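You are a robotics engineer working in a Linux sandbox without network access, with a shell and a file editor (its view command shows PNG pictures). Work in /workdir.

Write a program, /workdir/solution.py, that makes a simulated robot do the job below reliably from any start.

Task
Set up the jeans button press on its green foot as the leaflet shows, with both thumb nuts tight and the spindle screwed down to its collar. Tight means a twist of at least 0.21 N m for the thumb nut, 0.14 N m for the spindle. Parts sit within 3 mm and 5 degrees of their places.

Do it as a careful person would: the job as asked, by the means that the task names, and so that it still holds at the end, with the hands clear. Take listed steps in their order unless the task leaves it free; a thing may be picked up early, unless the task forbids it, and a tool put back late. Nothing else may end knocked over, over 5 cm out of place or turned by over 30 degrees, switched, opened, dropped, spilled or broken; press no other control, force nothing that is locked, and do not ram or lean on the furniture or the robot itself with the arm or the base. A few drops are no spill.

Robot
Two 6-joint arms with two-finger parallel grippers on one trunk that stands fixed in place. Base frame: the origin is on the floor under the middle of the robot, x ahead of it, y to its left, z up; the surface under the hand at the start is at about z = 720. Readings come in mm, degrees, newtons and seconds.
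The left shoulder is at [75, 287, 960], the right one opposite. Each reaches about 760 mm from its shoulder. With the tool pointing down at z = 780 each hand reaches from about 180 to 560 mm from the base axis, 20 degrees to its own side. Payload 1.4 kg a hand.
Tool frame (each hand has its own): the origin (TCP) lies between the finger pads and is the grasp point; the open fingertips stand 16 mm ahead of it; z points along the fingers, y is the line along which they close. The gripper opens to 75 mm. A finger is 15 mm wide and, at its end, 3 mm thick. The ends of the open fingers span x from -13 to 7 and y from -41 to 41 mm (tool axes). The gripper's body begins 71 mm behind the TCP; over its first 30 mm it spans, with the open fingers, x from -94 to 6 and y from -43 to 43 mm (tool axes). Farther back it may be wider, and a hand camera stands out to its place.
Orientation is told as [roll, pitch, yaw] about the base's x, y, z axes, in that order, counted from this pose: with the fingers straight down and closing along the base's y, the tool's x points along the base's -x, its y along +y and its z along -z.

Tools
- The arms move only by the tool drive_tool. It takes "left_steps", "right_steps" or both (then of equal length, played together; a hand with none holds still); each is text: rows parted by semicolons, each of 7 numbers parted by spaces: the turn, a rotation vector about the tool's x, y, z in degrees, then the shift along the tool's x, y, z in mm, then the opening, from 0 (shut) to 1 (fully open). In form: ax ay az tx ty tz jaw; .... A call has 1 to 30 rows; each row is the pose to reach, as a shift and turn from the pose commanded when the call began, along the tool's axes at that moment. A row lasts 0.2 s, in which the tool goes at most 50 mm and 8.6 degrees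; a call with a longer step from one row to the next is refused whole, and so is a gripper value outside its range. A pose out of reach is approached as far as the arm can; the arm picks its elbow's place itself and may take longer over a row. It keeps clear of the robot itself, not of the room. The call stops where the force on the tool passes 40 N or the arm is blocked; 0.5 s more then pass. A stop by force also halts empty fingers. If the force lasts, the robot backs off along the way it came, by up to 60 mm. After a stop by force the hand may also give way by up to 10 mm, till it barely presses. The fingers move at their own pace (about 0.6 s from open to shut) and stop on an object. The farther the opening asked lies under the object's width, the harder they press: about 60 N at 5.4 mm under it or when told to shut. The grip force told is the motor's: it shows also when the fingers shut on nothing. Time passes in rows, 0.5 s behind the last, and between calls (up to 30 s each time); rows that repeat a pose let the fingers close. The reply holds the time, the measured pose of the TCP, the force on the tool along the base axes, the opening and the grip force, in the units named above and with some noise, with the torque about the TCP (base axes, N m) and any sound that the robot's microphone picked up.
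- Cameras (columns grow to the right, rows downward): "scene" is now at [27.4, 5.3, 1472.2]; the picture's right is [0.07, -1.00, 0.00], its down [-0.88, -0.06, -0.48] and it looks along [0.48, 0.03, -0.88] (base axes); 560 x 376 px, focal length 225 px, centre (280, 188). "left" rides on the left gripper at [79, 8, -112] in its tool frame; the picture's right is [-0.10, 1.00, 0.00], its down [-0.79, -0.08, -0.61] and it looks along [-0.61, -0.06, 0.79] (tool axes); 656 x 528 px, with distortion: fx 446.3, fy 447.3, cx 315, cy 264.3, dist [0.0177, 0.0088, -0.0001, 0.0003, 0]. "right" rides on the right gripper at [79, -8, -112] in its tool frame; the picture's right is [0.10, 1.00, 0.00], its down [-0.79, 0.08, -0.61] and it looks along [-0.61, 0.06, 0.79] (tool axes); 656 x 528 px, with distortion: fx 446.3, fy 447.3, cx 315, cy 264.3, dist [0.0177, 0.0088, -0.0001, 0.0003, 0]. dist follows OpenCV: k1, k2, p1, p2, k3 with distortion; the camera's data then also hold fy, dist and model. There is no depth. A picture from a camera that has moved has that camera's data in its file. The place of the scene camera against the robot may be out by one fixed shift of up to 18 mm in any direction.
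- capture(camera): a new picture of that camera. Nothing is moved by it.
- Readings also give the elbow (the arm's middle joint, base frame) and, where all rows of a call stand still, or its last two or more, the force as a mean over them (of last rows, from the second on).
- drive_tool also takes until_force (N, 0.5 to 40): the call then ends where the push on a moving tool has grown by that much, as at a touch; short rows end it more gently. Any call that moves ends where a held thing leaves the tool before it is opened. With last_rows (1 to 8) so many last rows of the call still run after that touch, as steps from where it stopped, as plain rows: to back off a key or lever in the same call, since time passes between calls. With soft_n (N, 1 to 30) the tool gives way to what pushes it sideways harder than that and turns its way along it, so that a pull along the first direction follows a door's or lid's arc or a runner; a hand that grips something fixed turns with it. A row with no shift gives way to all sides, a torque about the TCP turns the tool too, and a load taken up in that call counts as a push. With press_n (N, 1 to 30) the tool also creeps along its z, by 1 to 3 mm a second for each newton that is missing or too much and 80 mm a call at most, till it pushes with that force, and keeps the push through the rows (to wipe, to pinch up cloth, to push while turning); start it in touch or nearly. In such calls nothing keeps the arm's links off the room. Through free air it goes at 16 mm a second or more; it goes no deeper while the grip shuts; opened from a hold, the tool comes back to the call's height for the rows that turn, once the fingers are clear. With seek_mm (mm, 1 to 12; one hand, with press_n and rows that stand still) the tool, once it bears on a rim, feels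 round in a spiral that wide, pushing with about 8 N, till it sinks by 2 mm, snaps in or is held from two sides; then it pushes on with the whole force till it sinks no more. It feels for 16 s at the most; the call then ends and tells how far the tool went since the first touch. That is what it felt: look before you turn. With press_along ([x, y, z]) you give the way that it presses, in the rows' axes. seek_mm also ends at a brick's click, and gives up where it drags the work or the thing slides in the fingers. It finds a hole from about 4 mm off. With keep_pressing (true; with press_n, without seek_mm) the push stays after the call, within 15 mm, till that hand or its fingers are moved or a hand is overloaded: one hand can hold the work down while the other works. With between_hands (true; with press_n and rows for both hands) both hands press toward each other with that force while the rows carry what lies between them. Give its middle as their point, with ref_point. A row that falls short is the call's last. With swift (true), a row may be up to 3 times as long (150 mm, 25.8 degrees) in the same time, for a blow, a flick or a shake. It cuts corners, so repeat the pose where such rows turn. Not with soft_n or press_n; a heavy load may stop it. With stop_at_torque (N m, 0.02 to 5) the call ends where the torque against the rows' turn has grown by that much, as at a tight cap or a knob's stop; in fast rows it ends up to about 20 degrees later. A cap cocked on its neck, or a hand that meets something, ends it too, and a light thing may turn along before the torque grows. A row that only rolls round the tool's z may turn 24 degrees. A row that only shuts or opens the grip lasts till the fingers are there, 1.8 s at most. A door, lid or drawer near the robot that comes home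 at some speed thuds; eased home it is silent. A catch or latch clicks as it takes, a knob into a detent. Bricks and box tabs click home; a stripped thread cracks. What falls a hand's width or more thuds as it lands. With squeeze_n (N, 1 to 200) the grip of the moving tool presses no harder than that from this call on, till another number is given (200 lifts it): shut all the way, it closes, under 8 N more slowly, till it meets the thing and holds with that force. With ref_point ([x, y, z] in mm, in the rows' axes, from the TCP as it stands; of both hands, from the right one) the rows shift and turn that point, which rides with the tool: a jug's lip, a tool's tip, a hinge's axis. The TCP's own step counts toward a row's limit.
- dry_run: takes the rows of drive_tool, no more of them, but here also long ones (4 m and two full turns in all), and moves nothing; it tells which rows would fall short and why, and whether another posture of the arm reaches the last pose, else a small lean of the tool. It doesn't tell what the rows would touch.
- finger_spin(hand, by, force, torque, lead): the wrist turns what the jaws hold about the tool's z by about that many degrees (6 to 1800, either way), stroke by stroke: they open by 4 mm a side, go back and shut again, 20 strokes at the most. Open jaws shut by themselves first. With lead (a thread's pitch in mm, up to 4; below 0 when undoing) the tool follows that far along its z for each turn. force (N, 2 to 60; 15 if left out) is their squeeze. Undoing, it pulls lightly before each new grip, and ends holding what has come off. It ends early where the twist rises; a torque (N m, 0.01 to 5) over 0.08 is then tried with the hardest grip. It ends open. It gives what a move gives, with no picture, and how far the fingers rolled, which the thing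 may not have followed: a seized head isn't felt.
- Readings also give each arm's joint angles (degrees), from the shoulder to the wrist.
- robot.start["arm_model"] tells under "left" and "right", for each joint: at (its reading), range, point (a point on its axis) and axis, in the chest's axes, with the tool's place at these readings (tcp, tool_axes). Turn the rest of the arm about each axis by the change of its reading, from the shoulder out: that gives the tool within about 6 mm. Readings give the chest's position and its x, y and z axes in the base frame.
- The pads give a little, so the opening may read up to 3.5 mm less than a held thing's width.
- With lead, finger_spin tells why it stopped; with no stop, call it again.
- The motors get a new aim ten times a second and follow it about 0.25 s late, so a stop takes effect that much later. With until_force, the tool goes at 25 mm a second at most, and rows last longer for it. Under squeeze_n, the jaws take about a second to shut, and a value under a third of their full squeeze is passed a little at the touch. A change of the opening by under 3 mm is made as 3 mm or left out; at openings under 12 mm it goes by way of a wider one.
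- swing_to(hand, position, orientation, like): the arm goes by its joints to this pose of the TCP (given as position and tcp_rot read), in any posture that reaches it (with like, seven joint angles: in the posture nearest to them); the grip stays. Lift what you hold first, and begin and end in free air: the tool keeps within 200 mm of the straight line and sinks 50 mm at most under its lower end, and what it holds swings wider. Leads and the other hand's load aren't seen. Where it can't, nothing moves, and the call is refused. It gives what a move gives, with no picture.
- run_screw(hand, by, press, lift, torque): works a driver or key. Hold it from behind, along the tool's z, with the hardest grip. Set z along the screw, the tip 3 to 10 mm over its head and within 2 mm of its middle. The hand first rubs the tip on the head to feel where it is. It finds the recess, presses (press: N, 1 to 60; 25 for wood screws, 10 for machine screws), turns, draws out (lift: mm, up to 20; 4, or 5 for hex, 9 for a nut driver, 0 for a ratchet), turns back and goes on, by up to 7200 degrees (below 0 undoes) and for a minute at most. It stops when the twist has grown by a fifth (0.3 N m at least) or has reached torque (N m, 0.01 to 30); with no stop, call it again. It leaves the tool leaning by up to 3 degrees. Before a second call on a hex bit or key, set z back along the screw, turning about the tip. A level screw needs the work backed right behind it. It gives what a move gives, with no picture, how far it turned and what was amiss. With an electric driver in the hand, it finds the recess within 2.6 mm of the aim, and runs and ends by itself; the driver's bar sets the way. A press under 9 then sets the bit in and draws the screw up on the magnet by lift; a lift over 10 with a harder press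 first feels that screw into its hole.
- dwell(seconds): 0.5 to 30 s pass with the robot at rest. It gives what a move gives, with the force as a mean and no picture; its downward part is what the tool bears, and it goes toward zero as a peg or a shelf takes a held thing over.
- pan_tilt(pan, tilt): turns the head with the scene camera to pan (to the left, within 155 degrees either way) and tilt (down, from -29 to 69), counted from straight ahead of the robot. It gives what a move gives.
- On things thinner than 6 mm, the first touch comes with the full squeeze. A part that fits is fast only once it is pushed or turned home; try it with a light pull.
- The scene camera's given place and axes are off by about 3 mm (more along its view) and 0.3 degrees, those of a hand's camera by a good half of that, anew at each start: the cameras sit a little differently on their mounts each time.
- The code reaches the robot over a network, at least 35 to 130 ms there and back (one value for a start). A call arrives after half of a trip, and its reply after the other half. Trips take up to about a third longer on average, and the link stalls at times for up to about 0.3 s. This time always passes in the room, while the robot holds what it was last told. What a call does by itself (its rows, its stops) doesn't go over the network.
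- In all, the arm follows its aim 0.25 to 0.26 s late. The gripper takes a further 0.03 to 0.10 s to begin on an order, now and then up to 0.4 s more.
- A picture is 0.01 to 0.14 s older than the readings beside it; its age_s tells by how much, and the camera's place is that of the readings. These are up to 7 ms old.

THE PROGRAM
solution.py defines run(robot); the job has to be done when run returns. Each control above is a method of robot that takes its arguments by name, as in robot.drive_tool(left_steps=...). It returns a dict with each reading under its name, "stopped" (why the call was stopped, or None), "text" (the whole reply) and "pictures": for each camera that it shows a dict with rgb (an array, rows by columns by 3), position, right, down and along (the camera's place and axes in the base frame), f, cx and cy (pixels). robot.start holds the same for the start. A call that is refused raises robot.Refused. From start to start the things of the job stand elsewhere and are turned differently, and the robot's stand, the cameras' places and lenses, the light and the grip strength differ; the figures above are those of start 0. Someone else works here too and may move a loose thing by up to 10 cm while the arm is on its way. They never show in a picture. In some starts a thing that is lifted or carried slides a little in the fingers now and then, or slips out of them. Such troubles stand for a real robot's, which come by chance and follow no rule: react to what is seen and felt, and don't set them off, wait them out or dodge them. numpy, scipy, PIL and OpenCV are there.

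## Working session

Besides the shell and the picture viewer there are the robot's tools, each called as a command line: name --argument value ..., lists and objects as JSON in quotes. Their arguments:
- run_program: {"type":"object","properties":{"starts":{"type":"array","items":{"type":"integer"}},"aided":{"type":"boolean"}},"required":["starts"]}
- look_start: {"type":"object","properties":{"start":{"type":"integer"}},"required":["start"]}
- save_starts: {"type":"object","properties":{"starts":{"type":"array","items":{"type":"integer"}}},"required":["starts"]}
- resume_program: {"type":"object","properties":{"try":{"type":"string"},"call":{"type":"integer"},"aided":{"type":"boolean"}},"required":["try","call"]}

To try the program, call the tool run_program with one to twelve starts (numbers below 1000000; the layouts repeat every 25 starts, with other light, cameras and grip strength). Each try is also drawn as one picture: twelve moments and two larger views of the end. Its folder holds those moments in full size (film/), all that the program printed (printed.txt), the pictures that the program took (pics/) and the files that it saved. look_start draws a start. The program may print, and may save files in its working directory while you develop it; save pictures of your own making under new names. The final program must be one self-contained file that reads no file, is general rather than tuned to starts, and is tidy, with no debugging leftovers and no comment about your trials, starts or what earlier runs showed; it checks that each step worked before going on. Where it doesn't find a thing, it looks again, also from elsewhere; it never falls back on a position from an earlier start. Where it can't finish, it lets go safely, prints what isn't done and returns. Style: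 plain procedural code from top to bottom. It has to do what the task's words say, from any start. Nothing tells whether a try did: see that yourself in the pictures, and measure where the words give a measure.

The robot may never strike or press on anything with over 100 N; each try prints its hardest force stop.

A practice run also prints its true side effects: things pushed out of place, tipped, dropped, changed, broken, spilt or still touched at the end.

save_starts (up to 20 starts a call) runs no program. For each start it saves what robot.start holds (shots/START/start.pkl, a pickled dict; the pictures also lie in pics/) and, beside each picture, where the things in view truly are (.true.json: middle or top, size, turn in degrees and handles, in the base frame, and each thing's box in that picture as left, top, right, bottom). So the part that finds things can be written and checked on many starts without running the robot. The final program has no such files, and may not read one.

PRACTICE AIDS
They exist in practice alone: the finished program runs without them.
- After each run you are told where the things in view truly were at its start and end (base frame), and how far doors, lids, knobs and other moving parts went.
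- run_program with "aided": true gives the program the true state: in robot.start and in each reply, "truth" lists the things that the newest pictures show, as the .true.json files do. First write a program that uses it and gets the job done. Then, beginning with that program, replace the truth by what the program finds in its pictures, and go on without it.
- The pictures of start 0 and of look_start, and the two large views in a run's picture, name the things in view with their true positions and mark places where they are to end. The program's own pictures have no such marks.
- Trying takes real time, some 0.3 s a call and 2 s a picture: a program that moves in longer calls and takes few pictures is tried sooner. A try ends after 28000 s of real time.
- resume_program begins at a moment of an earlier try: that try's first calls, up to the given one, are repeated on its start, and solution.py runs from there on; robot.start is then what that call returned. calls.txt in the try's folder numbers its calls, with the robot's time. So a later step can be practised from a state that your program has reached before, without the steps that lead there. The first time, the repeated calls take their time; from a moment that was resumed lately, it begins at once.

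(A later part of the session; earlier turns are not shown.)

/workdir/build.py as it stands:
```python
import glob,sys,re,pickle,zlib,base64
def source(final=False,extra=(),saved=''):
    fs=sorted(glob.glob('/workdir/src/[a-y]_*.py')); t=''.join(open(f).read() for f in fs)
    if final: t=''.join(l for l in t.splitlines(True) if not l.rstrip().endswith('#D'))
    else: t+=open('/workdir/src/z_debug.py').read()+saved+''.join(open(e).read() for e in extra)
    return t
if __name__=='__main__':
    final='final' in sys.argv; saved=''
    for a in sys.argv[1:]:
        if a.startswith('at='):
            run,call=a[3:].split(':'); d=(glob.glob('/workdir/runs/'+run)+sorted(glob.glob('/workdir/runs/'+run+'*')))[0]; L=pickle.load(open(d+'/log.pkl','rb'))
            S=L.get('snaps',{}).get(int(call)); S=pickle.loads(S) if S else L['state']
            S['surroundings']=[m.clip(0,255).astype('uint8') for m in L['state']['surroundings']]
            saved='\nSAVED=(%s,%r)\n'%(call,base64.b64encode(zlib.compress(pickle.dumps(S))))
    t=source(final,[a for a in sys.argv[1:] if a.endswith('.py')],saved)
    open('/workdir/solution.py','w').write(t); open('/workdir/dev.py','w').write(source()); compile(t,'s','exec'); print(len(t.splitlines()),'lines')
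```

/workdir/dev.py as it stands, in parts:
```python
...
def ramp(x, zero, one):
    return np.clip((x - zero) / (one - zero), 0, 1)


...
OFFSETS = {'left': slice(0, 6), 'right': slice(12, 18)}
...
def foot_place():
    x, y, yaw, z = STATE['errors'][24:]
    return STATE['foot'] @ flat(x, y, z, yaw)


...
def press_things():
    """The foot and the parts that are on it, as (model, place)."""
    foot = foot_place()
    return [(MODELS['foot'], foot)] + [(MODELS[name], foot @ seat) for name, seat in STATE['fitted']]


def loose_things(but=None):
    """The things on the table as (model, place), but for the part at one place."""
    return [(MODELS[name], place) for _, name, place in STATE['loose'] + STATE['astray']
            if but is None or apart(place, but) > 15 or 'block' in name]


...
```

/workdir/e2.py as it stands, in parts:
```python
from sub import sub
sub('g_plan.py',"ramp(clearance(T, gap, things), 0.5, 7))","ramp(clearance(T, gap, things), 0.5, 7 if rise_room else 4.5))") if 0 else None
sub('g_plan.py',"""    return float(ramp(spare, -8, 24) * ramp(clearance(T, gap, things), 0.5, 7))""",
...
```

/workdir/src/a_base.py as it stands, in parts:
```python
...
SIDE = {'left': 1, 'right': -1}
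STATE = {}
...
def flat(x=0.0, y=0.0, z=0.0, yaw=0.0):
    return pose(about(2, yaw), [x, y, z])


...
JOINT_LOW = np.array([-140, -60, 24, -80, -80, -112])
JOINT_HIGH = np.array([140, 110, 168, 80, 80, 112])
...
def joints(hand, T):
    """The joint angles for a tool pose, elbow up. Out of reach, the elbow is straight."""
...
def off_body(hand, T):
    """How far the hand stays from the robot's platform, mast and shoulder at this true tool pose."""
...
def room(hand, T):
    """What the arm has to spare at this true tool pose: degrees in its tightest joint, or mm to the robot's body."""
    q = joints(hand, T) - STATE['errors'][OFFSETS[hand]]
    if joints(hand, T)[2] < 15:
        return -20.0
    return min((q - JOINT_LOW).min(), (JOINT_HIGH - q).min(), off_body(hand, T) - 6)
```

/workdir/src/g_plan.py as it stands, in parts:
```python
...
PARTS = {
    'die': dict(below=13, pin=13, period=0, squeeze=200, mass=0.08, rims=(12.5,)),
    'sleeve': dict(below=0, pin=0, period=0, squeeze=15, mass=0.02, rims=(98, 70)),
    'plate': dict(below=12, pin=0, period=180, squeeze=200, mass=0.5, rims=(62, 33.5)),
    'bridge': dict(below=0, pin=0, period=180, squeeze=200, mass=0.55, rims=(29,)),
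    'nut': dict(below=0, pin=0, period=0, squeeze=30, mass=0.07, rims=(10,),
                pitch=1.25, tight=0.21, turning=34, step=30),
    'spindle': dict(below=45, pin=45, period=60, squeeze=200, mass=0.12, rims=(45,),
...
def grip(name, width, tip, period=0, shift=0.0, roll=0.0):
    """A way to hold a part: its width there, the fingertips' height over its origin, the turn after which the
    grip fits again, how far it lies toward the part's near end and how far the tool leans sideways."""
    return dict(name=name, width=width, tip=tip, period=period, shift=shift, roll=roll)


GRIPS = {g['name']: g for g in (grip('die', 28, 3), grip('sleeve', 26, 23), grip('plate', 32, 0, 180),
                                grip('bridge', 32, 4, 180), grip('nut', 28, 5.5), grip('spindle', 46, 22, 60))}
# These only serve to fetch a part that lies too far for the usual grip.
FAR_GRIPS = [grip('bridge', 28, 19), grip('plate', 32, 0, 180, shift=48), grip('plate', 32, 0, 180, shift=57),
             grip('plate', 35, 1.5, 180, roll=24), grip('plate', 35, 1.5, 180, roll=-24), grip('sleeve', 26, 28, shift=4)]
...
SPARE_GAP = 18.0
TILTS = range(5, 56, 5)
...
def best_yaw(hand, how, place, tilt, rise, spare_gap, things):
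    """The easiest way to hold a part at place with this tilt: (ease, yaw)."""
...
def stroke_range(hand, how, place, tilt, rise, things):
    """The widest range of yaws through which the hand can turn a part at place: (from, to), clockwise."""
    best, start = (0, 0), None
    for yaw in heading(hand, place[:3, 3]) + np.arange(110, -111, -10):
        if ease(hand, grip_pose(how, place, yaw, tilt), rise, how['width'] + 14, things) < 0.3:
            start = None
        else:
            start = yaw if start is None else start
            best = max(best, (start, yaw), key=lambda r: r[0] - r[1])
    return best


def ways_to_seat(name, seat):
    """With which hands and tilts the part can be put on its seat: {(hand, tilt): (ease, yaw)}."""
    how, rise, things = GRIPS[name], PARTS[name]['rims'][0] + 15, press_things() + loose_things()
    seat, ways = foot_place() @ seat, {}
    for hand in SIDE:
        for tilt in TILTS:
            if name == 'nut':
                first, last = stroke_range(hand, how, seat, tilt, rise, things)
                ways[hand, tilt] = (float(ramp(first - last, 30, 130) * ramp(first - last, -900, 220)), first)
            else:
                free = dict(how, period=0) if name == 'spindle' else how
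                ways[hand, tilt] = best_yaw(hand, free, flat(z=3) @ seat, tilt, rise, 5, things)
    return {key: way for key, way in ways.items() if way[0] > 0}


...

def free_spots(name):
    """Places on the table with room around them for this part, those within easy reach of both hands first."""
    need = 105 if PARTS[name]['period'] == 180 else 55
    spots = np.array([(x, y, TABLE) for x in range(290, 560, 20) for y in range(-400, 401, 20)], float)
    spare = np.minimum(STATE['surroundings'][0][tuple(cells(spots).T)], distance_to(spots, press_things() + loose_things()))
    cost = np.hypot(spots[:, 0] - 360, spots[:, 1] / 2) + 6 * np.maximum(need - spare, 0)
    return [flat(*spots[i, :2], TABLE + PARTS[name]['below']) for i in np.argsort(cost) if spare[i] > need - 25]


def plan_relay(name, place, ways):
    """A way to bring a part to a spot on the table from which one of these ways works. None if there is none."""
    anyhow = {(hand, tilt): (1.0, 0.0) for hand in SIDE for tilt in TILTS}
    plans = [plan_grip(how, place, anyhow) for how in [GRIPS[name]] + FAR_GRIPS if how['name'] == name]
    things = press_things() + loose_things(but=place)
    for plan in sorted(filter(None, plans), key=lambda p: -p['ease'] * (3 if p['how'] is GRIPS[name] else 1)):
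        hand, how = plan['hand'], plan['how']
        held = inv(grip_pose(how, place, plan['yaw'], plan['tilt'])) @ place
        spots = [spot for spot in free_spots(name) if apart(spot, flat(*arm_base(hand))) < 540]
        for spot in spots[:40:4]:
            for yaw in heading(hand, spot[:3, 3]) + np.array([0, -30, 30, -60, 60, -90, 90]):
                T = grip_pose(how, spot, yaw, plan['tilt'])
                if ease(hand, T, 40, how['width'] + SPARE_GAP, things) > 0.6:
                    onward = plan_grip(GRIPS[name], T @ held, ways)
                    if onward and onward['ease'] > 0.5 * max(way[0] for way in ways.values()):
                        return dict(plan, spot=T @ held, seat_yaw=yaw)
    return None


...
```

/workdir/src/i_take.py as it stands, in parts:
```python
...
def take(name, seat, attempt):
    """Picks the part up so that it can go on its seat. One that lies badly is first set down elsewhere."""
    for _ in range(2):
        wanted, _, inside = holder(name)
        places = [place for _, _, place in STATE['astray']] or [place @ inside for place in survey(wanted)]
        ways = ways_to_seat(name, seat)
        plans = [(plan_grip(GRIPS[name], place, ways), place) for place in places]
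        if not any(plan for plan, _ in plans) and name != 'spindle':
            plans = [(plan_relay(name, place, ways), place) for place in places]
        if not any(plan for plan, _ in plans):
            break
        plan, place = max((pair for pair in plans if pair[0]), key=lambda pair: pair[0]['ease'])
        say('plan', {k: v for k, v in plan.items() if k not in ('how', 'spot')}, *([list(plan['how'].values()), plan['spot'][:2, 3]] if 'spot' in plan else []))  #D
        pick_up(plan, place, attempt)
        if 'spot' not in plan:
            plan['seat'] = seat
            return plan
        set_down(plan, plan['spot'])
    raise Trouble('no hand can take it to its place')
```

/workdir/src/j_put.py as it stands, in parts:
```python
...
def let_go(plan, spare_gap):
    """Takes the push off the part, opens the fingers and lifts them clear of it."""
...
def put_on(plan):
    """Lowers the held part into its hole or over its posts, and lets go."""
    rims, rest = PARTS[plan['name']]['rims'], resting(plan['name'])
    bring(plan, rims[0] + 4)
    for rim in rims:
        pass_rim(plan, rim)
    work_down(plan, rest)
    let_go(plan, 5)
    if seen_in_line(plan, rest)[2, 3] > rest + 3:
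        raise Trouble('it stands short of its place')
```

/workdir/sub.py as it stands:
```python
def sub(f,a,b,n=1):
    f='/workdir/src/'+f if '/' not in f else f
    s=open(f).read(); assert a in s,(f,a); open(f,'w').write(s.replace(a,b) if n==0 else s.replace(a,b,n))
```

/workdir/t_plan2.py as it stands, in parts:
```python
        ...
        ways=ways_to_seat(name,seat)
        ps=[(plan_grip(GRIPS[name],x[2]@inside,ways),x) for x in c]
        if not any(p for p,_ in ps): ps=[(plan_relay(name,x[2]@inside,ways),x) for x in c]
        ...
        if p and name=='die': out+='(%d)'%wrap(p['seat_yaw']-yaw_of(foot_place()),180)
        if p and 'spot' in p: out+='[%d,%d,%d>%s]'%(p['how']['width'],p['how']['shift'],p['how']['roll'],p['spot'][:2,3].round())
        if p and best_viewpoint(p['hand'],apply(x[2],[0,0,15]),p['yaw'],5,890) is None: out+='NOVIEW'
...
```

```bash
cd /workdir && for s in 5 6 10; do echo == $s; awk '/plan.*plate/{f=1} f{print; n++} n>22{exit}' runs/039_start$s/debug.txt | cut -c1-210; done
```

```text
== 5
[206 283] plan {'ease': 0.79, 'name': 'plate', 'hand': 'left', 'tilt': 30, 'yaw': 42.0, 'seat_yaw': -57.3} ['plate', 35, 1.5, 180, 0.0, -24] [370. 140.]
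[210 290]   near 0.84 [(np.float64(0.78), 341), (np.float64(0.78), 342)] [659.7  87.5 717.6] [-1.1 -0.5 -2.4  0.1  0.   2.1]
[210 290]   near 0.81 [(np.float64(0.94), 240), (np.float64(0.94), 239)] [660.6  87.5 738.7] [ 0.6 -0.6 -0.9  0.  -0.2  0.1]
[213 294]   near 0.9 [(np.float64(0.71), 209), (np.float64(0.72), 210)] [659.8  88.8 716.3] [ 0.2  1.4 -0.4  0.2  0.3  0.4]
[213 294]   near 0.88 [(np.float64(0.55), 101), (np.float64(0.92), 170)] [660.   88.8 738.3] [ 0.1 -0.  -0.1  0.   0.  -0. ]
[215 297]     down 0 [-0.7 -0.5 -1.5] 0.41
[216 298]   gripped 34.0 55.8 [ 1.5  0.2  1.7  0.2  0.4 -0.3]
[219 302]   in hand plate 0.84 186 [ 0.2 -1.1  0.4 -0.2 -0.3  0.1] y 1.5
[223 310]   in hand plate 0.87 195 [ 0.5 -0.2 -2.3  7.8  0.1  0.2] y 2.3
[224 312]     down 0 [1.7 0.9 0.9] 0.61
[227 316]   blocked rise -2.68 xy [ 1.7 -1.1] lag [ 0.1  0.3 -0.8 -0.3 -2.8  0.7] T -0.03 F -0.7 gap 33.5 55.6
[232 320]   TRUE [([372.0, 138.0, 733.0], 122.0, 0), ([658.0, 86.0, 731.0], -136.0, 0)]
[232 320] plan {'ease': 0.72, 'name': 'plate', 'hand': 'right', 'tilt': 35, 'yaw': 122.85, 'seat_yaw': 45.12}
[237 330]   near 0.77 [(np.float64(0.28), 70), (np.float64(0.89), 225)] [371.4 141.3 732.4] [-2.2  1.   0.4 -0.   0.1 -0.2]
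[240 333]   near 0.43 [(np.float64(0.24), 52), (np.float64(0.88), 123)] [366.7 146.1 729. ] [-6.6 -1.4 -3.4  0.   0.7  0.1]
[240 333] TROUBLE plate it is not where it was seen [([372.0, 138.0, 733.0], 122.0, 0), ([658.0, 86.0, 731.0], -136.0, 0)]
[243 339]   press 0.87 240 [-0.1 -1.5  0.6 -0.   0.  -0.2]
[243 339]   seen plate 0.39 82 [ 0.1 -0.9 -0.2  0.2  0.4  0.2] TRUE []
[243 339] plan {'ease': 0.72, 'name': 'plate', 'hand': 'right', 'tilt': 35, 'yaw': 122.85, 'seat_yaw': 45.12}
[246 343]   near 0.78 [(np.float64(0.33), 84), (np.float64(0.9), 229)] [370.4 141.3 732.6] [-2.7  0.2  0.6 -0.   0.  -0.2]
[249 346]   near 0.39 [(np.float64(0.2), 41), (np.float64(0.92), 122)] [367.5 144.7 729.4] [-4.5 -0.6 -3.2  0.   0.9  0.1]
[249 346] TROUBLE plate it is not where it was seen [([372.0, 138.0, 733.0], 122.0, 0), ([658.0, 86.0, 731.0], -136.0, 0)]
[252 352]   press 0.87 238 [-0.3 -1.7  0.4 -0.   0.  -0.2]
== 6
[199 282] plan {'ease': 0.85, 'name': 'plate', 'hand': 'left', 'tilt': 15, 'yaw': 270.0, 'seat_yaw': -45.97} ['plate', 35, 1.5, 180, 0.0, 24] [350.   0.]
[203 289]   near 0.82 [(np.float64(0.78), 343), (np.float64(0.77), 338)] [676.7 274.7 717.6] [ 5.4 -2.5 -2.4 -0.1 -0.2  2.1]
[203 289]   near 0.68 [(np.float64(0.53), 133), (np.float64(0.88), 223)] [676.7 274.7 739.6] [ 0.1  0.  -0.  -0.  -0.1  0.1]
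[206 293]   near 0.79 [(np.float64(0.69), 234), (np.float64(0.65), 216)] [677.4 272.3 717.6] [-2.6 -0.6  0.   0.2 -0.  -0.2]
[206 293]   near 0.79 [(np.float64(0.54), 105), (np.float64(0.87), 173)] [677.5 272.1 739.6] [-0.1 -0.  -0.1  0.1 -0.   0. ]
[211 302]     down 3 [-1.6 -0.1 -3.3] 0.4
[212 304]   gripped 34.6 51.4 [ 0.1 -0.4  2.3 -0.2  0.  -0.3]
[215 307]   in hand plate 0.85 170 [-2.1  0.2 -0.3  0.4  0.4  0.1] y -2.9
[218 314]   in hand plate 0.9 180 [-0.3 -0.1 -0.2 -0.1  0.  -0. ] y -2.9
[219 316]     down 0 [ 0.2 -2.   2.2] 0.6
[223 321]   blocked rise 0.09 xy [ 0.9 -0.5] lag [-0.1  0.6 -0.4 -1.6  2.1 -0.1] T -0.03 F 3.5 gap 34.4 51.5
[228 326]   TRUE [([380.0, 9.0, 736.0], -46.0, 90), ([689.0, 260.0, 731.0], -88.0, 0)]
[228 326] plan {'ease': 0.79, 'name': 'plate', 'hand': 'left', 'tilt': 30, 'yaw': 314.11, 'seat_yaw': 270.64}
[231 330]   near 0.82 [(np.float64(0.3), 44), (np.float64(0.26), 65)] [352.8   2.1 732.2] [ 0.5 -3.2  0.2  0.   0.   3.6]
[231 330] TROUBLE plate it is not where it was seen [([380.0, 9.0, 736.0], -46.0, 90)]
[234 333]   press 0.71 222 [ 0.5  0.3 -0.8  0.1  0.1  0.1]
[234 333]   seen plate 0.37 71 [-0.8 -0.4  6.5  0.4  0.2  1.4] TRUE []
[236 337] survey bridge 0.96 [451. 409.] nut 0.91 [401. 156.] nut 0.91 [636.  29.] full b 0.89 [ 514. -231.] plate  0.81 [684. 267.]
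[236 337] plan {'ease': 0.68, 'name': 'plate', 'hand': 'left', 'tilt': 20, 'yaw': 273.0, 'seat_yaw': -45.97} ['plate', 35, 1.5, 180, 0.0, 24] [350.  -0.]
[240 345]   near 0.74 [(np.float64(0.38), 158), (np.float64(0.21), 89)] [675.7 271.  718.8] [ 4.4  7.6 -1.2 -0.  -0.1 -1.1]
[240 345] TROUBLE plate it is not where it was seen [([380.0, 9.0, 736.0], -46.0, 90), ([689.0, 260.0, 731.0], -88.0, 0)]
[243 348]   press 0.75 240 [-0.4 -0.2  0.5 -0.   0.   0. ]
[243 348]   seen plate 0.32 63 [-0.2 -0.7  1.9  0.6 -0.7 -0.2] TRUE []
== 10
[217 304] plan {'ease': 0.89, 'name': 'plate', 'hand': 'left', 'tilt': 15, 'yaw': 288.0, 'seat_yaw': -44.06} ['plate', 35, 1.5, 180, 0.0, 24] [370.   0.]
[221 312]   near 0.82 [(np.float64(0.73), 324), (np.float64(0.43), 191)] [653.  251.1 716.7] [ 7.2  2.1 -3.3  0.1 -0.3  0.2]
[221 312]   near 0.67 [(np.float64(0.28), 71), (np.float64(0.88), 224)] [653.2 251.  738.5] [-0.1 -0.1 -0.2 -0.  -0.1  0.1]
[224 315]   near 0.73 [(np.float64(0.64), 219), (np.float64(0.65), 220)] [653.  252.3 717.7] [ 1.2 -0.3  1.2  0.1  0.3  0. ]
[224 315]   near 0.66 [(np.float64(0.3), 55), (np.float64(0.87), 169)] [653.1 252.3 739.6] [ 0.1  0.  -0.1  0.1  0.2 -0. ]
[227 320]     down 1 [ 0.8 -0.7 -1.5] 0.43
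[228 322]   gripped 34.3 55.0 [-0.5  0.4  2.4  0.2 -0.4  0.2]
[231 325]   in hand plate 0.74 139 [-0.  -1.3 -0.3  0.3  0.1  0.1] y -2.2
[234 332]   in hand plate 0.72 137 [-0.6 -0.2 -0.4  0.   0.1 -0.3] y -2.2
[235 334]     down 0 [-2.4  1.1 -0.9] 0.69
[237 336]   blocked rise 3.44 xy [-0.2 -1.6] lag [ 0.3  0.1 -0.2 -1.6  1.4 -0.8] T 0.02 F 1.9 gap 34.3 55.1
[242 340]   TRUE [([370.0, -11.0, 733.0], -46.0, 0), ([663.0, 232.0, 731.0], -73.0, 0)]
[242 340] plan {'ease': 0.77, 'name': 'plate', 'hand': 'left', 'tilt': 30, 'yaw': 315.66, 'seat_yaw': 271.52}
[245 344]   near 0.77 [(np.float64(0.22), 37), (np.float64(0.81), 175)] [371.3  -2.5 734.5] [-1.7 -0.4  2.5  0.   0.1  0.1]
[248 349]   near 0.86 [(np.float64(0.35), 65), (np.float64(0.82), 122)] [368.2  -3.6 734.4] [ 1.4  3.  -0.1  0.  -0.   0.1]
[250 351]     down 0 [-0.7 -0.2 -0.8] 0.33
[251 353]   gripped 31.8 55.4 [ 0.2 -0.7  0.7  0.3  0.2  0. ]
[254 356]   in hand plate 0.75 127 [-1.6 -0.1 -0.5  0.1  0.1 -0.1] y 0.8
[257 362]   in hand plate 0.76 128 [ 0.2 -0.1  0.2  0.  -0.1  0.1] y 1.0
[257 362]   press 0.8 109 [-0.2 -0.6 -0.6  0.1  0.1  0. ]
[259 366]     down 1 [0.9 0.5 0.2] 0.44
[261 367]   in hand plate 0.69 112 [-0.   0.1  0.   0.1  0.  -0.1] y 0.9
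[261 367]   press 0.94 46 [ 0.   0.5  0.1 -0.   0.   0. ]
```

```bash
cd /workdir && for s in 0 1 3 4 8 9 10 11; do echo == $s; awk '/plan.*nut/{f=1} /plan.*spindle/{f=0} f' runs/039_start$s/debug.txt | grep -E "plan|lined|blocked|turned|pulled|TROUBLE|FITTED" | sed -E "s/'(ease|name|hand|tilt|yaw|seat_yaw)': //g; s/ lag.*//; s/TROUBLE nut (.{30}).*/TROUBLE \1/" | awk '/lined/{l=$0; next} {if(l){sub(/^\[[0-9 ]*\] */,"",l); printf "%s ", l; l=""} print}' | cut -c1-150 | head -24; done
```

```text
== 0
[288 390] plan {0.97, 'nut', 'right', 15, 0.0, 141.15}
lined [ 0.5 -0.1 -0.2 -0.  -0.  -0.1] [310 420]   blocked rise 11.16 xy [0.3 1.3]
[312 427] turned rise 5.7 xy [-1.5  0.2]
[313 429] pulled rise 7.78 xy [-1.2  0. ]
[414 645] FITTED nut 0
[416 649] plan {0.85, 'nut', 'left', 30, 290.0, 70.69}
lined [ 1.  -0.1 -0.1  0.  -0.1  0.1] [440 686]   blocked rise 10.0 xy [-0.  -1.8]
[442 692] turned rise 4.23 xy [2.6 1.5]
[443 693] pulled rise 6.3 xy [2.3 1.4]
[593 975] FITTED nut 0
== 1
[281 379] plan {0.98, 'nut', 'left', 15, 310.0, 69.09}
lined [ 0.3 -0.8 -0.7  0.  -0.   0.1] [307 415]   blocked rise 8.45 xy [-0.4 -0.6]
[309 422] turned rise 6.69 xy [-3.3  0.1]
[310 424] pulled rise 9.74 xy [-3.5  0.9]
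[408 628] TROUBLE stopped in row 4 (left hand): 
[424 651] TROUBLE stopped in row 4 (left hand): 
[440 672] TROUBLE stopped in row 4 (left hand): 
[457 697] TROUBLE stopped in row 4 (left hand): 
[473 720] TROUBLE stopped in row 4 (left hand): 
[502 762] TROUBLE stopped in row 4 (left hand): 
[519 786] TROUBLE stopped in row 4 (left hand): 
[549 829] TROUBLE stopped in row 4 (left hand): 
== 3
[295 392] plan {0.73, 'nut', 'right', 35, 10.0, 102.63}
lined [0.6 0.6 2.3 0.1 0.  0.2] [322 432]   blocked rise 12.22 xy [1.8 1. ]
[323 437] turned rise 9.64 xy [ 2.2 -0.7]
[324 438] pulled rise 22.26 xy [4.7 0.1]
lined [ 0.5  0.1  2.2  0.  -0.   0.3] [337 456]   blocked rise 11.55 xy [3.  2.3]
[338 460] turned rise 13.6 xy [4.5 1.4]
[339 462] pulled rise 25.0 xy [7.3 3.3]
lined [ 0.8  0.6 -2.4  0.   0.  -0.1] [350 476]   blocked rise 9.82 xy [1.6 1.2]
[351 481] turned rise 5.03 xy [-4.   1.8]
[352 482] pulled rise 6.43 xy [-4.1  1. ]
[456 694] FITTED nut 0
[458 698] plan {0.72, 'nut', 'left', 40, 310.0, 55.31}
lined [ 1.1 -0.6  1.1 -0.1 -0.   0. ] [486 739]   blocked rise 12.32 xy [-0.1  2.2]
[487 744] turned rise 6.21 xy [0.2 2.8]
[488 745] pulled rise 7.82 xy [-0.4  3.1]
[604 980] FITTED nut 0
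== 4
[274 373] plan {0.95, 'nut', 'left', 20, 300.0, 84.26}
lined [ 0.6 -0.6 -1.  -0.1  0.  -0.2] [300 414]   blocked rise 8.77 xy [ 0.5 -0.7]
[302 421] turned rise 7.21 xy [0.4 0.5]
[303 423] pulled rise 9.21 xy [-0.2  1.2]
[393 617] TROUBLE it is tight before it is down 
[408 638] FITTED nut 1
[410 643] plan {0.71, 'nut', 'left', 45, 330.0, 77.24}
lined [-0.7  0.7 -0.8  0.  -0.   0. ] [433 678]   blocked rise 7.33 xy [ 0.2 -0.8]
[434 683] turned rise 5.44 xy [-0.7  0.4]
[435 685] pulled rise 7.87 xy [0.1 1.8]
[555 921] FITTED nut 0
== 8
[325 463] plan {0.95, 'nut', 'right', 15, 60.0, 121.41}
lined [ 0.3 -0.2 -0.9  0.  -0.1  0. ] [348 500] turned rise 5.99 xy [1.8 2.8]
[349 501] pulled rise 6.85 xy [1.1 3. ]
[475 755] FITTED nut 0
[477 760] plan {0.71, 'nut', 'left', 40, 300.0, 62.75}
lined [ 0.5  0.  -0.5 -0.1  0.  -0.2] [502 797]   blocked rise 7.96 xy [-1.  -0.6]
[504 803] turned rise 6.41 xy [-0.7  0. ]
[505 805] pulled rise 8.99 xy [-0.9 -0.4]
[635 1061] FITTED nut 0
== 9
[303 407] plan {0.81, 'nut', 'right', 30, 30.0, 102.83}
lined [ 0.9  0.7 -1.6 -0.1  0.  -0. ] [328 443]   blocked rise 17.19 xy [ 3.6 -0.6]
[329 448] turned rise 23.5 xy [10.4 10.7]
[329 448] TROUBLE a pose is out of reach [([660.
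lined [ 2.   1.3 -2.8 -0.1  0.   0.1] [340 467] TROUBLE a pose is out of reach [([660.
lined [ 4.1 -4.5  4.4 -0.1 -0.2  0.1] [351 481] TROUBLE it does not come in line with 
lined [10.7  5.3  4.4  0.3 -0.2 -0.4] [358 489] TROUBLE the right hand was stopped: a 
lined [ 1.3  0.2 -1.1 -0.1  0.  -0. ] [369 503] TROUBLE a pose is out of reach [([660.
lined [11.2  8.1 12.4  0.3 -0.8  5.1] [380 517] TROUBLE it does not come in line with 
lined [ 6.1  3.2 -0.5 -0.  -0.2  1. ] [387 525] TROUBLE the right hand was stopped: a 
lined [ 3.1  0.9  0.2 -0.2 -0.   0.2] [393 531] TROUBLE the right hand was stopped: a 
== 10
[352 487] plan {0.66, 'nut', 'right', 35, 0.0, 94.38}
lined [-0.9 -0.4 -4.3 -0.1  0.   0.2] [379 526]   blocked rise 12.84 xy [0.2 2.1]
[380 530] turned rise 1.71 xy [11.6  0. ]
[381 532] pulled rise 4.26 xy [12.7  4.1]
[391 546] TROUBLE it is not to be seen in its pl
[398 559] plan {0.61, 'nut', 'right', 35, 350.0, 94.38}
lined [0.3 0.7 1.5 0.  0.  0.1] [421 593]   blocked rise 12.04 xy [-0.4  2.1]
[422 597] turned rise 11.64 xy [ 5.4 -0.4]
[423 599] pulled rise 12.96 xy [6.3 0.7]
lined [ 0.4  0.1  1.2  0.1  0.  -0.3] [435 613]   blocked rise 12.92 xy [-0.2  0.7]
[436 618] turned rise 11.61 xy [6.1 0.2]
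[437 619] pulled rise 14.51 xy [7.3 0.8]
lined [ 0.6 -0.1  1.4  0.   0.  -0.1] [447 632]   blocked rise 11.49 xy [-0.2  2.9]
[448 636] turned rise 11.76 xy [6.8 0.1]
[449 638] pulled rise 12.82 xy [6.2 0.3]
lined [ 0.6 -0.1  0.2  0.  -0.  -0.3] [457 648]   blocked rise 12.43 xy [-0.5  0.5]
[458 652] turned rise 12.31 xy [ 5.5 -0.4]
[459 653] pulled rise 18.27 xy [ 6.  -0.4]
lined [0.1 0.4 1.2 0.1 0.  0.1] [469 666]   blocked rise 12.2 xy [0.9 1.7]
[470 670] turned rise 11.67 xy [ 5.6 -0.1]
[471 672] pulled rise 18.15 xy [6.2 0.6]
lined [ 0.5  0.9  1.2  0.  -0.  -0.1] [484 688]   blocked rise 12.36 xy [-0.3  1.8]
[485 692] turned rise 11.75 xy [ 6.2 -0.9]
[486 693] pulled rise 13.58 xy [5.5 1. ]
== 11
[349 489] plan {0.85, 'nut', 'left', 25, 320.0, 40.39}
lined [-0.1  0.2 -2.9 -0.   0.   0.1] [370 520]   blocked rise 12.8 xy [ 1.7 -1.7]
[371 525] turned rise 10.75 xy [ 0.  -4.9]
[372 526] pulled rise 12.91 xy [ 0.5 -3.2]
lined [-0.6 -1.   0.4 -0.  -0.   0. ] [385 545]   blocked rise 13.31 xy [ 0.2 -0.6]
[386 549] turned rise 11.59 xy [-2.4 -4.7]
[387 551] pulled rise 19.38 xy [-0.7 -4.8]
lined [-0.3 -1.8  0.5 -0.1  0.1 -0.1] [400 569]   blocked rise 13.14 xy [0.6 2. ]
[401 573] turned rise 11.13 xy [-1.5 -5.7]
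[402 574] pulled rise 19.13 xy [ 0.4 -6.7]
lined [-0.6 -1.5  0.1 -0.1 -0.  -0. ] [415 593]   blocked rise 12.91 xy [-0.2 -1.5]
[416 598] turned rise 11.07 xy [-0.7 -5.6]
[417 599] pulled rise 17.16 xy [-0.1 -6. ]
lined [-0.6 -0.7  0.9  0.   0.  -0.1] [426 612]   blocked rise 12.94 xy [ 0.7 -0.9]
[427 617] turned rise 10.71 xy [-1.  -5.7]
[428 618] pulled rise 13.27 xy [ 0.6 -4. ]
lined [-0.3 -0.2  1.2 -0.1  0.   0.1] [437 631]   blocked rise 12.01 xy [0.9 0.1]
[438 636] turned rise 6.04 xy [0.6 1. ]
[439 637] pulled rise 7.5 xy [1.1 1.3]
[561 889] FITTED nut 0
[563 893] plan {0.9, 'nut', 'left', 20, 310.0, 61.33}
lined [-0.7 -0.8  0.8 -0.1  0.  -0.1] [587 931] turned rise 4.82 xy [ 0.8 -0.1]
[588 932] pulled rise 6.32 xy [1. 0.]
[763 1288] FITTED nut 0
```

```bash
cd /workdir && cp -r src src_039 && cat > e1.py <<'EOF'
from sub import sub
# elbow margin in mm of reach
sub('a_base.py','''    """What the arm has to spare at this true tool pose: degrees in its tightest joint, or mm to the robot's body."""
    q = joints(hand, T) - STATE['errors'][OFFSETS[hand]]
    if joints(hand, T)[2] < 15:
        return -20.0
    return min((q - JOINT_LOW).min(), (JOINT_HIGH - q).min(), off_body(hand, T) - 6)
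''','''    """What the arm has to spare at this true tool pose: degrees in its tightest joint, or mm of reach or to the body."""
    q = joints(hand, T) - STATE['errors'][OFFSETS[hand]]
    if joints(hand, T)[2] < 15:
        return -20.0
    reach = 129 * (np.cos(np.radians(JOINT_LOW[2] - 14)) - np.cos(np.radians(q[2] - 14)))
    return min((q - JOINT_LOW).min(), (JOINT_HIGH - q).min(), reach, off_body(hand, T) - 6)
''')
sub('g_plan.py','''    grip fits again, how far it lies toward the part's near end and how far the tool leans sideways."""
    return dict(name=name, width=width, tip=tip, period=period, shift=shift, roll=roll)
''','''    grip fits again, how far it lies toward the part's near end and how far the tool leans sideways."""
    return dict(name=name, width=width, tip=tip, period=period, shift=shift, roll=roll, release=5 + abs(roll) / 2)
''')
sub('g_plan.py','''# These only serve to fetch a part that lies too far for the usual grip.''','''# These serve for a part that lies too far for the usual grip.''')
sub('g_plan.py',"rise, how['width'] + 14, things) < 0.3:","rise, how['width'] + 14, things) < 0.4:")
s=open('src/g_plan.py').read()
a=s.index('def ways_to_seat'); b=s.index('def free_spots')
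s=s[:a]+'''def grips_for(name):
    """Each grip for a part, with each hand and tilt. The usual grip is rated best, and so is a small tilt."""
    return [dict(name=name, how=how, hand=hand, tilt=tilt, ease=(1 if how is GRIPS[name] else 0.35) * (1 - abs(tilt - 15) / 120))
            for how in [GRIPS[name]] + FAR_GRIPS if how['name'] == name for hand in SIDE for tilt in TILTS]


def ways_to_seat(name, seat):
    """The grips with which the part can be put on its seat, with their ease and the tool's yaw there."""
    rise, things, seat, ways = PARTS[name]['rims'][0] + 15, press_things() + loose_things(), foot_place() @ seat, []
    for way in grips_for(name):
        how, hand, tilt = way['how'], way['hand'], way['tilt']
        if name == 'nut':
            yaw, last = stroke_range(hand, how, seat, tilt, rise, things)
            rating = float(ramp(yaw - last, 30, 130) * ramp(yaw - last, -900, 220))
        elif how is GRIPS[name] or name == 'plate':
            free = dict(how, period=0) if name == 'spindle' else how
            rating, yaw = best_yaw(hand, free, flat(z=3) @ seat, tilt, rise, how['release'], things)
        else:
            continue
        if rating:
            ways.append(dict(way, ease=way['ease'] * rating, seat_yaw=yaw))
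    return ways


def plan_grip(place, ways):
    """The best of these ways for a part that lies at place, with the tool's yaw there. None if there is none."""
    things = press_things() + loose_things(but=place)
    best = dict(ease=0.0)
    for way in sorted(ways, key=lambda way: -way['ease']):
        if way['ease'] > best['ease']:
            rating, yaw = best_yaw(way['hand'], way['how'], place, way['tilt'], PARTS[way['name']]['below'] + 25, SPARE_GAP, things)
            if rating * way['ease'] > best['ease']:
                best = dict(way, ease=rating * way['ease'], yaw=yaw)
    return best if best['ease'] else None


'''+s[b:]
s=s.replace('''    anyhow = {(hand, tilt): (1.0, 0.0) for hand in SIDE for tilt in TILTS}
    plans = [plan_grip(how, place, anyhow) for how in [GRIPS[name]] + FAR_GRIPS if how['name'] == name]
''','''    plans = [plan_grip(place, [way for way in grips_for(name) if way['how'] is how]) for how in [GRIPS[name]] + FAR_GRIPS]
''').replace("key=lambda p: -p['ease'] * (3 if p['how'] is GRIPS[name] else 1))","key=lambda p: -p['ease'])")
s=s.replace('''                    onward = plan_grip(GRIPS[name], T @ held, ways)
                    if onward and onward['ease'] > 0.5 * max(way[0] for way in ways.values()):''','''                    onward = plan_grip(T @ held, ways)
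                    if onward and onward['ease'] > 0.5 * max(way['ease'] for way in ways):''')
s=s.replace("pitch=1.25, tight=0.21, turning=34, step=30","pitch=1.25, tight=0.21, turning=45, step=30")
open('src/g_plan.py','w').write(s)
sub('i_take.py',"plan_grip(GRIPS[name], place, ways)","plan_grip(place, ways)")
sub('i_take.py',"*([list(plan['how'].values()), plan['spot'][:2, 3]] if 'spot' in plan else []))","list(plan['how'].values())[1:], *([plan['spot'][:2, 3]] if 'spot' in plan else []))")
sub('j_put.py',"    let_go(plan, 5)\n","    let_go(plan, plan['how']['release'])\n")
t=open('t_plan2.py').read().replace("plan_grip(GRIPS[name],x[2]@inside,ways)","plan_grip(x[2]@inside,ways)").replace("        if p and 'spot' in p: out+='[%d,%d,%d>%s]'%(p['how']['width'],p['how']['shift'],p['how']['roll'],p['spot'][:2,3].round())","        if p and ('spot' in p or p['how'] is not GRIPS[name]): out+='[%d,%d,%d>%s]'%(p['how']['width'],p['how']['shift'],p['how']['roll'],p['spot'][:2,3].round() if 'spot' in p else '')")
open('t_plan2.py','w').write(t)
EOF
python3 e1.py && python3 build.py && (python3 t_plan2.py $(seq 0 12) > v/p1.txt & python3 t_plan2.py $(seq 13 24) > v/p2.txt; wait; cat v/p1.txt v/p2.txt)
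```

```text
1812 lines
 0 die:r20/0.48(-90) sle:l30/0.87 sle:l30/0.87 pla:l15/0.78 bri:l15/0.86 nut:r15/0.95 nut:l35/0.80 spi:r25/0.89
 1 die:l45/0.43(-90) sle:l30/0.87 sle:l30/0.84 pla:l20/0.56 bri:l25/0.74 nut:l15/0.94 nut:l15/0.95 spi:r35/0.82
 2 die:r20/0.48(-90) sle:l30/0.87 sle:r25/0.85 pla:l15/0.81 bri:l15/0.40 nut:l15/0.96 nut:l25/0.88 spi:r25/0.89
 3 die:r45/0.42(-90) sle:l30/0.87 sle:l40/0.78 pla:l35/0.58 bri:l35/0.68 nut:l45/0.69 nut:l40/0.72 spi:r35/0.76
 4 die:l20/0.51(-90) sle:l30/0.87 sle:l30/0.86 pla:l5/0.50 bri:l25/0.73 nut:l25/0.88 nut:l45/0.68 spi:l40/0.75
 5 die:r20/0.46(-90) sle:l30/0.87 sle:l30/0.86 pla:l30/0.20[35,0,-24>] bri:r35/0.29[28,0,0>[370. 140.]] nut:r15/0.98 nut:r35/0.77 spi:r25/0.86
 6 die:r45/0.42(-90) sle:l30/0.87 sle:l30/0.87 pla:l20/0.11[35,0,24>] bri:l35/0.47 nut:r30/0.72 nut:l50/0.38 spi:r35/0.76
 7 die:r20/0.48(-90) sle:l30/0.87 sle:l30/0.87 pla:l15/0.81 bri:l15/0.75 nut:r15/0.96 nut:l15/0.93 spi:r25/0.88
 8 die:r20/0.48(-90) sle:l30/0.87 sle:l20/0.84 pla:l15/0.82 bri:l15/0.77 nut:r15/0.96 nut:r30/0.72 spi:r25/0.88
 9 die:l45/0.43(-90) sle:r30/0.87 sle:l30/0.87 pla:l35/0.65 bri:l35/0.63 nut:r30/0.72 nut:l50/0.55 spi:r35/0.77
10 die:l45/0.43(-90) sle:r30/0.87 sle:l30/0.87 pla:l15/0.28[35,0,24>] bri:l35/0.65 nut:r30/0.72 nut:r50/0.24 spi:r35/0.77
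11 die:l50/0.42(-90) sle:l30/0.87 sle:l30/0.87 pla:l35/0.59 bri:l40/0.64 nut:l30/0.81 nut:l15/0.94 spi:r45/0.74
12 die:l30/0.43(-90) sle:l30/0.86 sle:l30/0.87 pla:l15/0.79 bri:r30/0.81 nut:l15/0.95 nut:l40/0.76 spi:r30/0.83
13 die:r45/0.42(-90) sle:l35/0.82 pla:l35/0.42 bri:l35/0.69 nut:l45/0.70 nut:l45/0.60 spi:r35/0.77
14 die:r20/0.46(-90) sle:l40/0.79 sle:r45/0.75 pla:l30/0.17[35,0,-24>] bri:r40/0.73 nut:r15/0.98 nut:r20/0.89 spi:r20/0.91
15 die:l45/0.43(-90) sle:r30/0.87 sle:r25/0.86 pla:l15/0.80 bri:l15/0.33 nut:r15/0.96 nut:l15/0.94 spi:r30/0.86
16 die:r20/0.49(-90) sle:r30/0.87 sle:l35/0.82 pla:l25/0.74 bri:l25/0.72 nut:l20/0.89 nut:l35/0.75 spi:r30/0.85
17 die:r20/0.48(-90) sle:r30/0.87 sle:l15/0.76 pla:l25/0.48 bri:l15/0.85 nut:r15/0.96 nut:l30/0.79 spi:r25/0.88
18 die:l50/0.42(-90) sle:l30/0.87 sle:l25/0.86 pla:l15/0.27[35,0,24>] bri:l30/0.55 nut:l30/0.81 nut:l15/0.94 spi:r45/0.73
19 die:l20/0.50(-90) sle:l30/0.87 sle:l15/0.82 pla:l15/0.27[35,0,24>] bri:l25/0.78 nut:l30/0.77 nut:l35/0.37 spi:l30/0.82
20 die:r45/0.42(-90) sle:l30/0.87 sle:l25/0.85 pla:l20/0.27[35,0,24>] bri:l35/0.70 nut:r30/0.72 nut:l15/0.89 spi:r45/0.72
21 die:l30/0.43(-90) sle:r30/0.86 sle:l30/0.87 pla:l15/0.80 bri:l15/0.89 nut:l15/0.98 nut:l40/0.76 spi:r30/0.82
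22 die:r20/0.48(-90) sle:r30/0.87 sle:l30/0.87 pla:l15/0.80 bri:r35/0.73 nut:r15/0.96 nut:r40/0.73 spi:r25/0.86
23 die:r20/0.46(-90) sle:l30/0.87 sle:l30/0.87 pla:r45/0.20[32,57,0>] bri:l25/0.90[32,0,0>[370.  80.]] nut:r15/0.98 nut:r35/0.77 spi:r25/0.89
24 die:r20/0.46(-90) sle:r35/0.81 sle:NONE pla:r50/0.07[32,48,0>] bri:r25/0.85 nut:r15/0.98 nut:r20/0.89 spi:r20/0.86
```

```bash
cd /workdir && awk '/^\[398 /{f=1} f{print; n++} n>16{exit}' runs/039_start10/debug.txt | cut -c1-170; awk '/^\[349 .*plan/{f=1} f{print; n++} n>16{exit}' runs/039_start11/debug.txt | cut -c1-170; cat x11.py | head -30
```

```text
[398 559] survey nut 0.89 [723.  22.] nut 0.87 [ 558. -281.] full b 0.86 [ 497. -158.] plate  0.74 [664. 250.]
[398 559] plan {'ease': 0.61, 'name': 'nut', 'hand': 'right', 'tilt': 35, 'yaw': 350.0, 'seat_yaw': 94.38}
[402 566]   near 0.88 [(np.float64(0.87), 103), (np.float64(0.87), 103)] [ 564.4 -277.9  719.3] [ 6.8  2.8 -0.7 -0.   0.   0. ]
[405 570]   near 0.91 [(np.float64(0.76), 90), (np.float64(0.75), 89)] [ 563.2 -277.4  718.6] [-1.2  0.5 -0.7 -0.   0.   0. ]
[409 577]     down 2 [-0.1 -0.9 -0.5] 0.64
[410 579]   gripped 26.6 26.2 [-0.2 -1.3  1.1  0.5 -0.1  0.6]
[413 581]   in hand nut 0.8 61 [-0.5 -1.5 -0.2  0.3 -0.5 -0. ] y 0.0
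[416 587]   in hand nut 0.86 65 [-0. -0.  0. -0.  0.  0.] y -0.0
[416 587]   press 0.89 75 [ 2.6  0.9 -0.5  0.1  0.   0.1]
[418 591]     down 1 [ 0.4 -0.9 -1.3] 0.34
[420 592]   in hand nut 0.85 66 [-0.  -0.1  0.1 -0.1  0.5  0. ] y -0.1
[420 592]   press 0.95 104 [-0.3 -0.8  0.  -0.   0.  -0. ]
[420 592]    lined [0.3 0.7 1.5 0.  0.  0.1]
[421 593]   blocked rise 12.04 xy [-0.4  2.1] lag [ 0.   1.2  0.4 -0.8  0.5  0.3] T 0.0 F 5.5 gap 26.6 25.7
[422 597] turned rise 11.64 xy [ 5.4 -0.4] lag [ 0.3  2.6 -0.   1.9  1.4 -0.4] T 0.06 F 3.0 gap 26.6 25.9
[423 599] pulled rise 12.96 xy [6.3 0.7] lag [ 0.3 -0.7  0.7 -0.2  0.2 -0.1] T 0.01 F -1.5 gap 26.6 26.4
[425 600]   in hand nut 0.82 62 [-0.2 -0.   0.1 -0.   0.   0. ] y -0.1
[349 489] plan {'ease': 0.85, 'name': 'nut', 'hand': 'left', 'tilt': 25, 'yaw': 320.0, 'seat_yaw': 40.39}
[353 496]   near 0.85 [(np.float64(0.88), 105), (np.float64(0.88), 105)] [423.7 -11.8 720.1] [-2.   0.2  0.1 -0.   0.   0. ]
[356 500]   near 0.89 [(np.float64(0.76), 90), (np.float64(0.76), 90)] [422.1 -11.3 720.8] [-1.6  0.4  0.7 -0.   0.   0. ]
[358 504]     down 0 [-0.3  1.1  0.2] 0.69
[359 505]   gripped 27.0 26.1 [ 2.6  0.8  1.4 -0.5  0.3  0.4]
[362 508]   in hand nut 0.75 55 [ 1.1  1.2  0.5 -0.3 -0.4 -0. ] y 0.6
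[365 514]   in hand nut 0.67 49 [ 0.   0.1  0.  -0.1 -0.1 -0. ] y 0.7
[365 514]   press 0.77 131 [ 1.8 -1.1  1.3  0.   0.   0.1]
[366 516]     down 0 [-0.3  0.2  2.1] 0.27
[368 517]   in hand nut 0.66 48 [ 0.  -0.1 -0.   0.  -0.1  0. ] y 0.6
[368 517]   press 0.75 116 [ 0.6  0.4 -0.8  0.1 -0.1 -0. ]
[368 517]    lined [-0.1  0.2 -2.9 -0.   0.   0.1]
[370 520]   blocked rise 12.8 xy [ 1.7 -1.7] lag [ 0.2 -0.5  0.5 -0.7  0.6 -0.5] T 0.0 F 1.6 gap 27.0 25.9
[371 525] turned rise 10.75 xy [ 0.  -4.9] lag [ 0.3  2.6 -0.5  1.2  0.8 -0.3] T 0.07 F 2.6 gap 27.0 25.3
[372 526] pulled rise 12.91 xy [ 0.5 -3.2] lag [ 0.1  0.  -0.9  0.4  0.3 -0. ] T 0.0 F -3.5 gap 27.0 25.9
[374 527]   in hand nut 0.74 53 [ 0.2 -0.1  0.   0.3  0.1  0. ] y 0.7
[374 527]   press 0.85 28 [-0.9 -0.4  0.6  0.   0.   0. ]
def tip_of(plan):
    return apply(plan['held'], [0, 0, -13*(plan['name']=='die')])

def state(plan):
    T=inv(plan['foot']@plan['seat'])@tool(plan['hand'])@plan['held']; z=-13*(plan['name']=='die')
    return np.r_[apply(T,[0,0,z])-[0,0,z],untwist(T@flat(yaw=-(180*round(yaw_of(T)/180) if PARTS[plan['name']]['period'] else yaw_of(T))))[3:]]

def leaning(plan,u,angle,along,rise,err):
    T=holding_at(plan); pivot=apply(T,tip_of(plan))
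    return flat(*(pivot+along*u+[err[0],err[1],rise]))@pose(turn(angle*np.cross([0,0,1],u))@about(2,err[2]),[0,0,0])@flat(*-pivot)@T

def sweep(plan,u,a,b,n,err):
    keys=np.linspace(a,b,n+1)[1:]
    return follow(plan['hand'],[leaning(plan,u,k[0],k[1],k[2],np.r_[err[:2],err[2]+k[5]*np.sin(2*np.pi*(i+1)/n)]) for i,k in enumerate(keys)],force=[k[3]*u+[0,0,-k[4]] for k in keys])

def trial(plan,rim,err,th,fl,fz,sgn):
    hand=plan['hand']
    line_up(plan,rim+7,(0,0),1)
    if plan['name']=='die': u=apply(flat(yaw=yaw_of(holding_at(plan))),[1,0,0])
    else: u=plan['foot'][:3,1]*np.sign(plan['foot'][0,1])*sgn; th=-th
    come_down(hand,leaning(plan,u,th,-3.5,rim+4,err),tip_of(plan),1.2,2)
    keys=[(th,-3.5,rim+4,0,0,0),(th,-3.5,rim-0.5,0,fz,0),(th,1.5,rim-3,fl,fz,0),(th*0.7,1.5,rim-4,fl,fz,2),(0,0.5,rim-7,fl/2,fz,0),(0,0,rim-12,0,0,0)]
    out=[state(plan)]
    for a,b,n in zip(keys,keys[1:],(3,8,8,7,4)):
        sweep(plan,u,a,b,n,err); out.append(state(plan))
    print(th,fl,fz,sgn,'IN ' if out[-1][2]<rim-7 else 'out',err,out[0][:2],np.array([o[2] for o in out]),out[2][[0,1,3,4]],out[-1][[0,1,3,4,5]])
    if not holds(plan): raise Trouble('lost')
    follow(hand,line(flat(z=rise_of(plan))@holding_at(plan),flat(z=rim+14)@holding_at(plan),3))

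def trials(plan,rim,variants,count):
```

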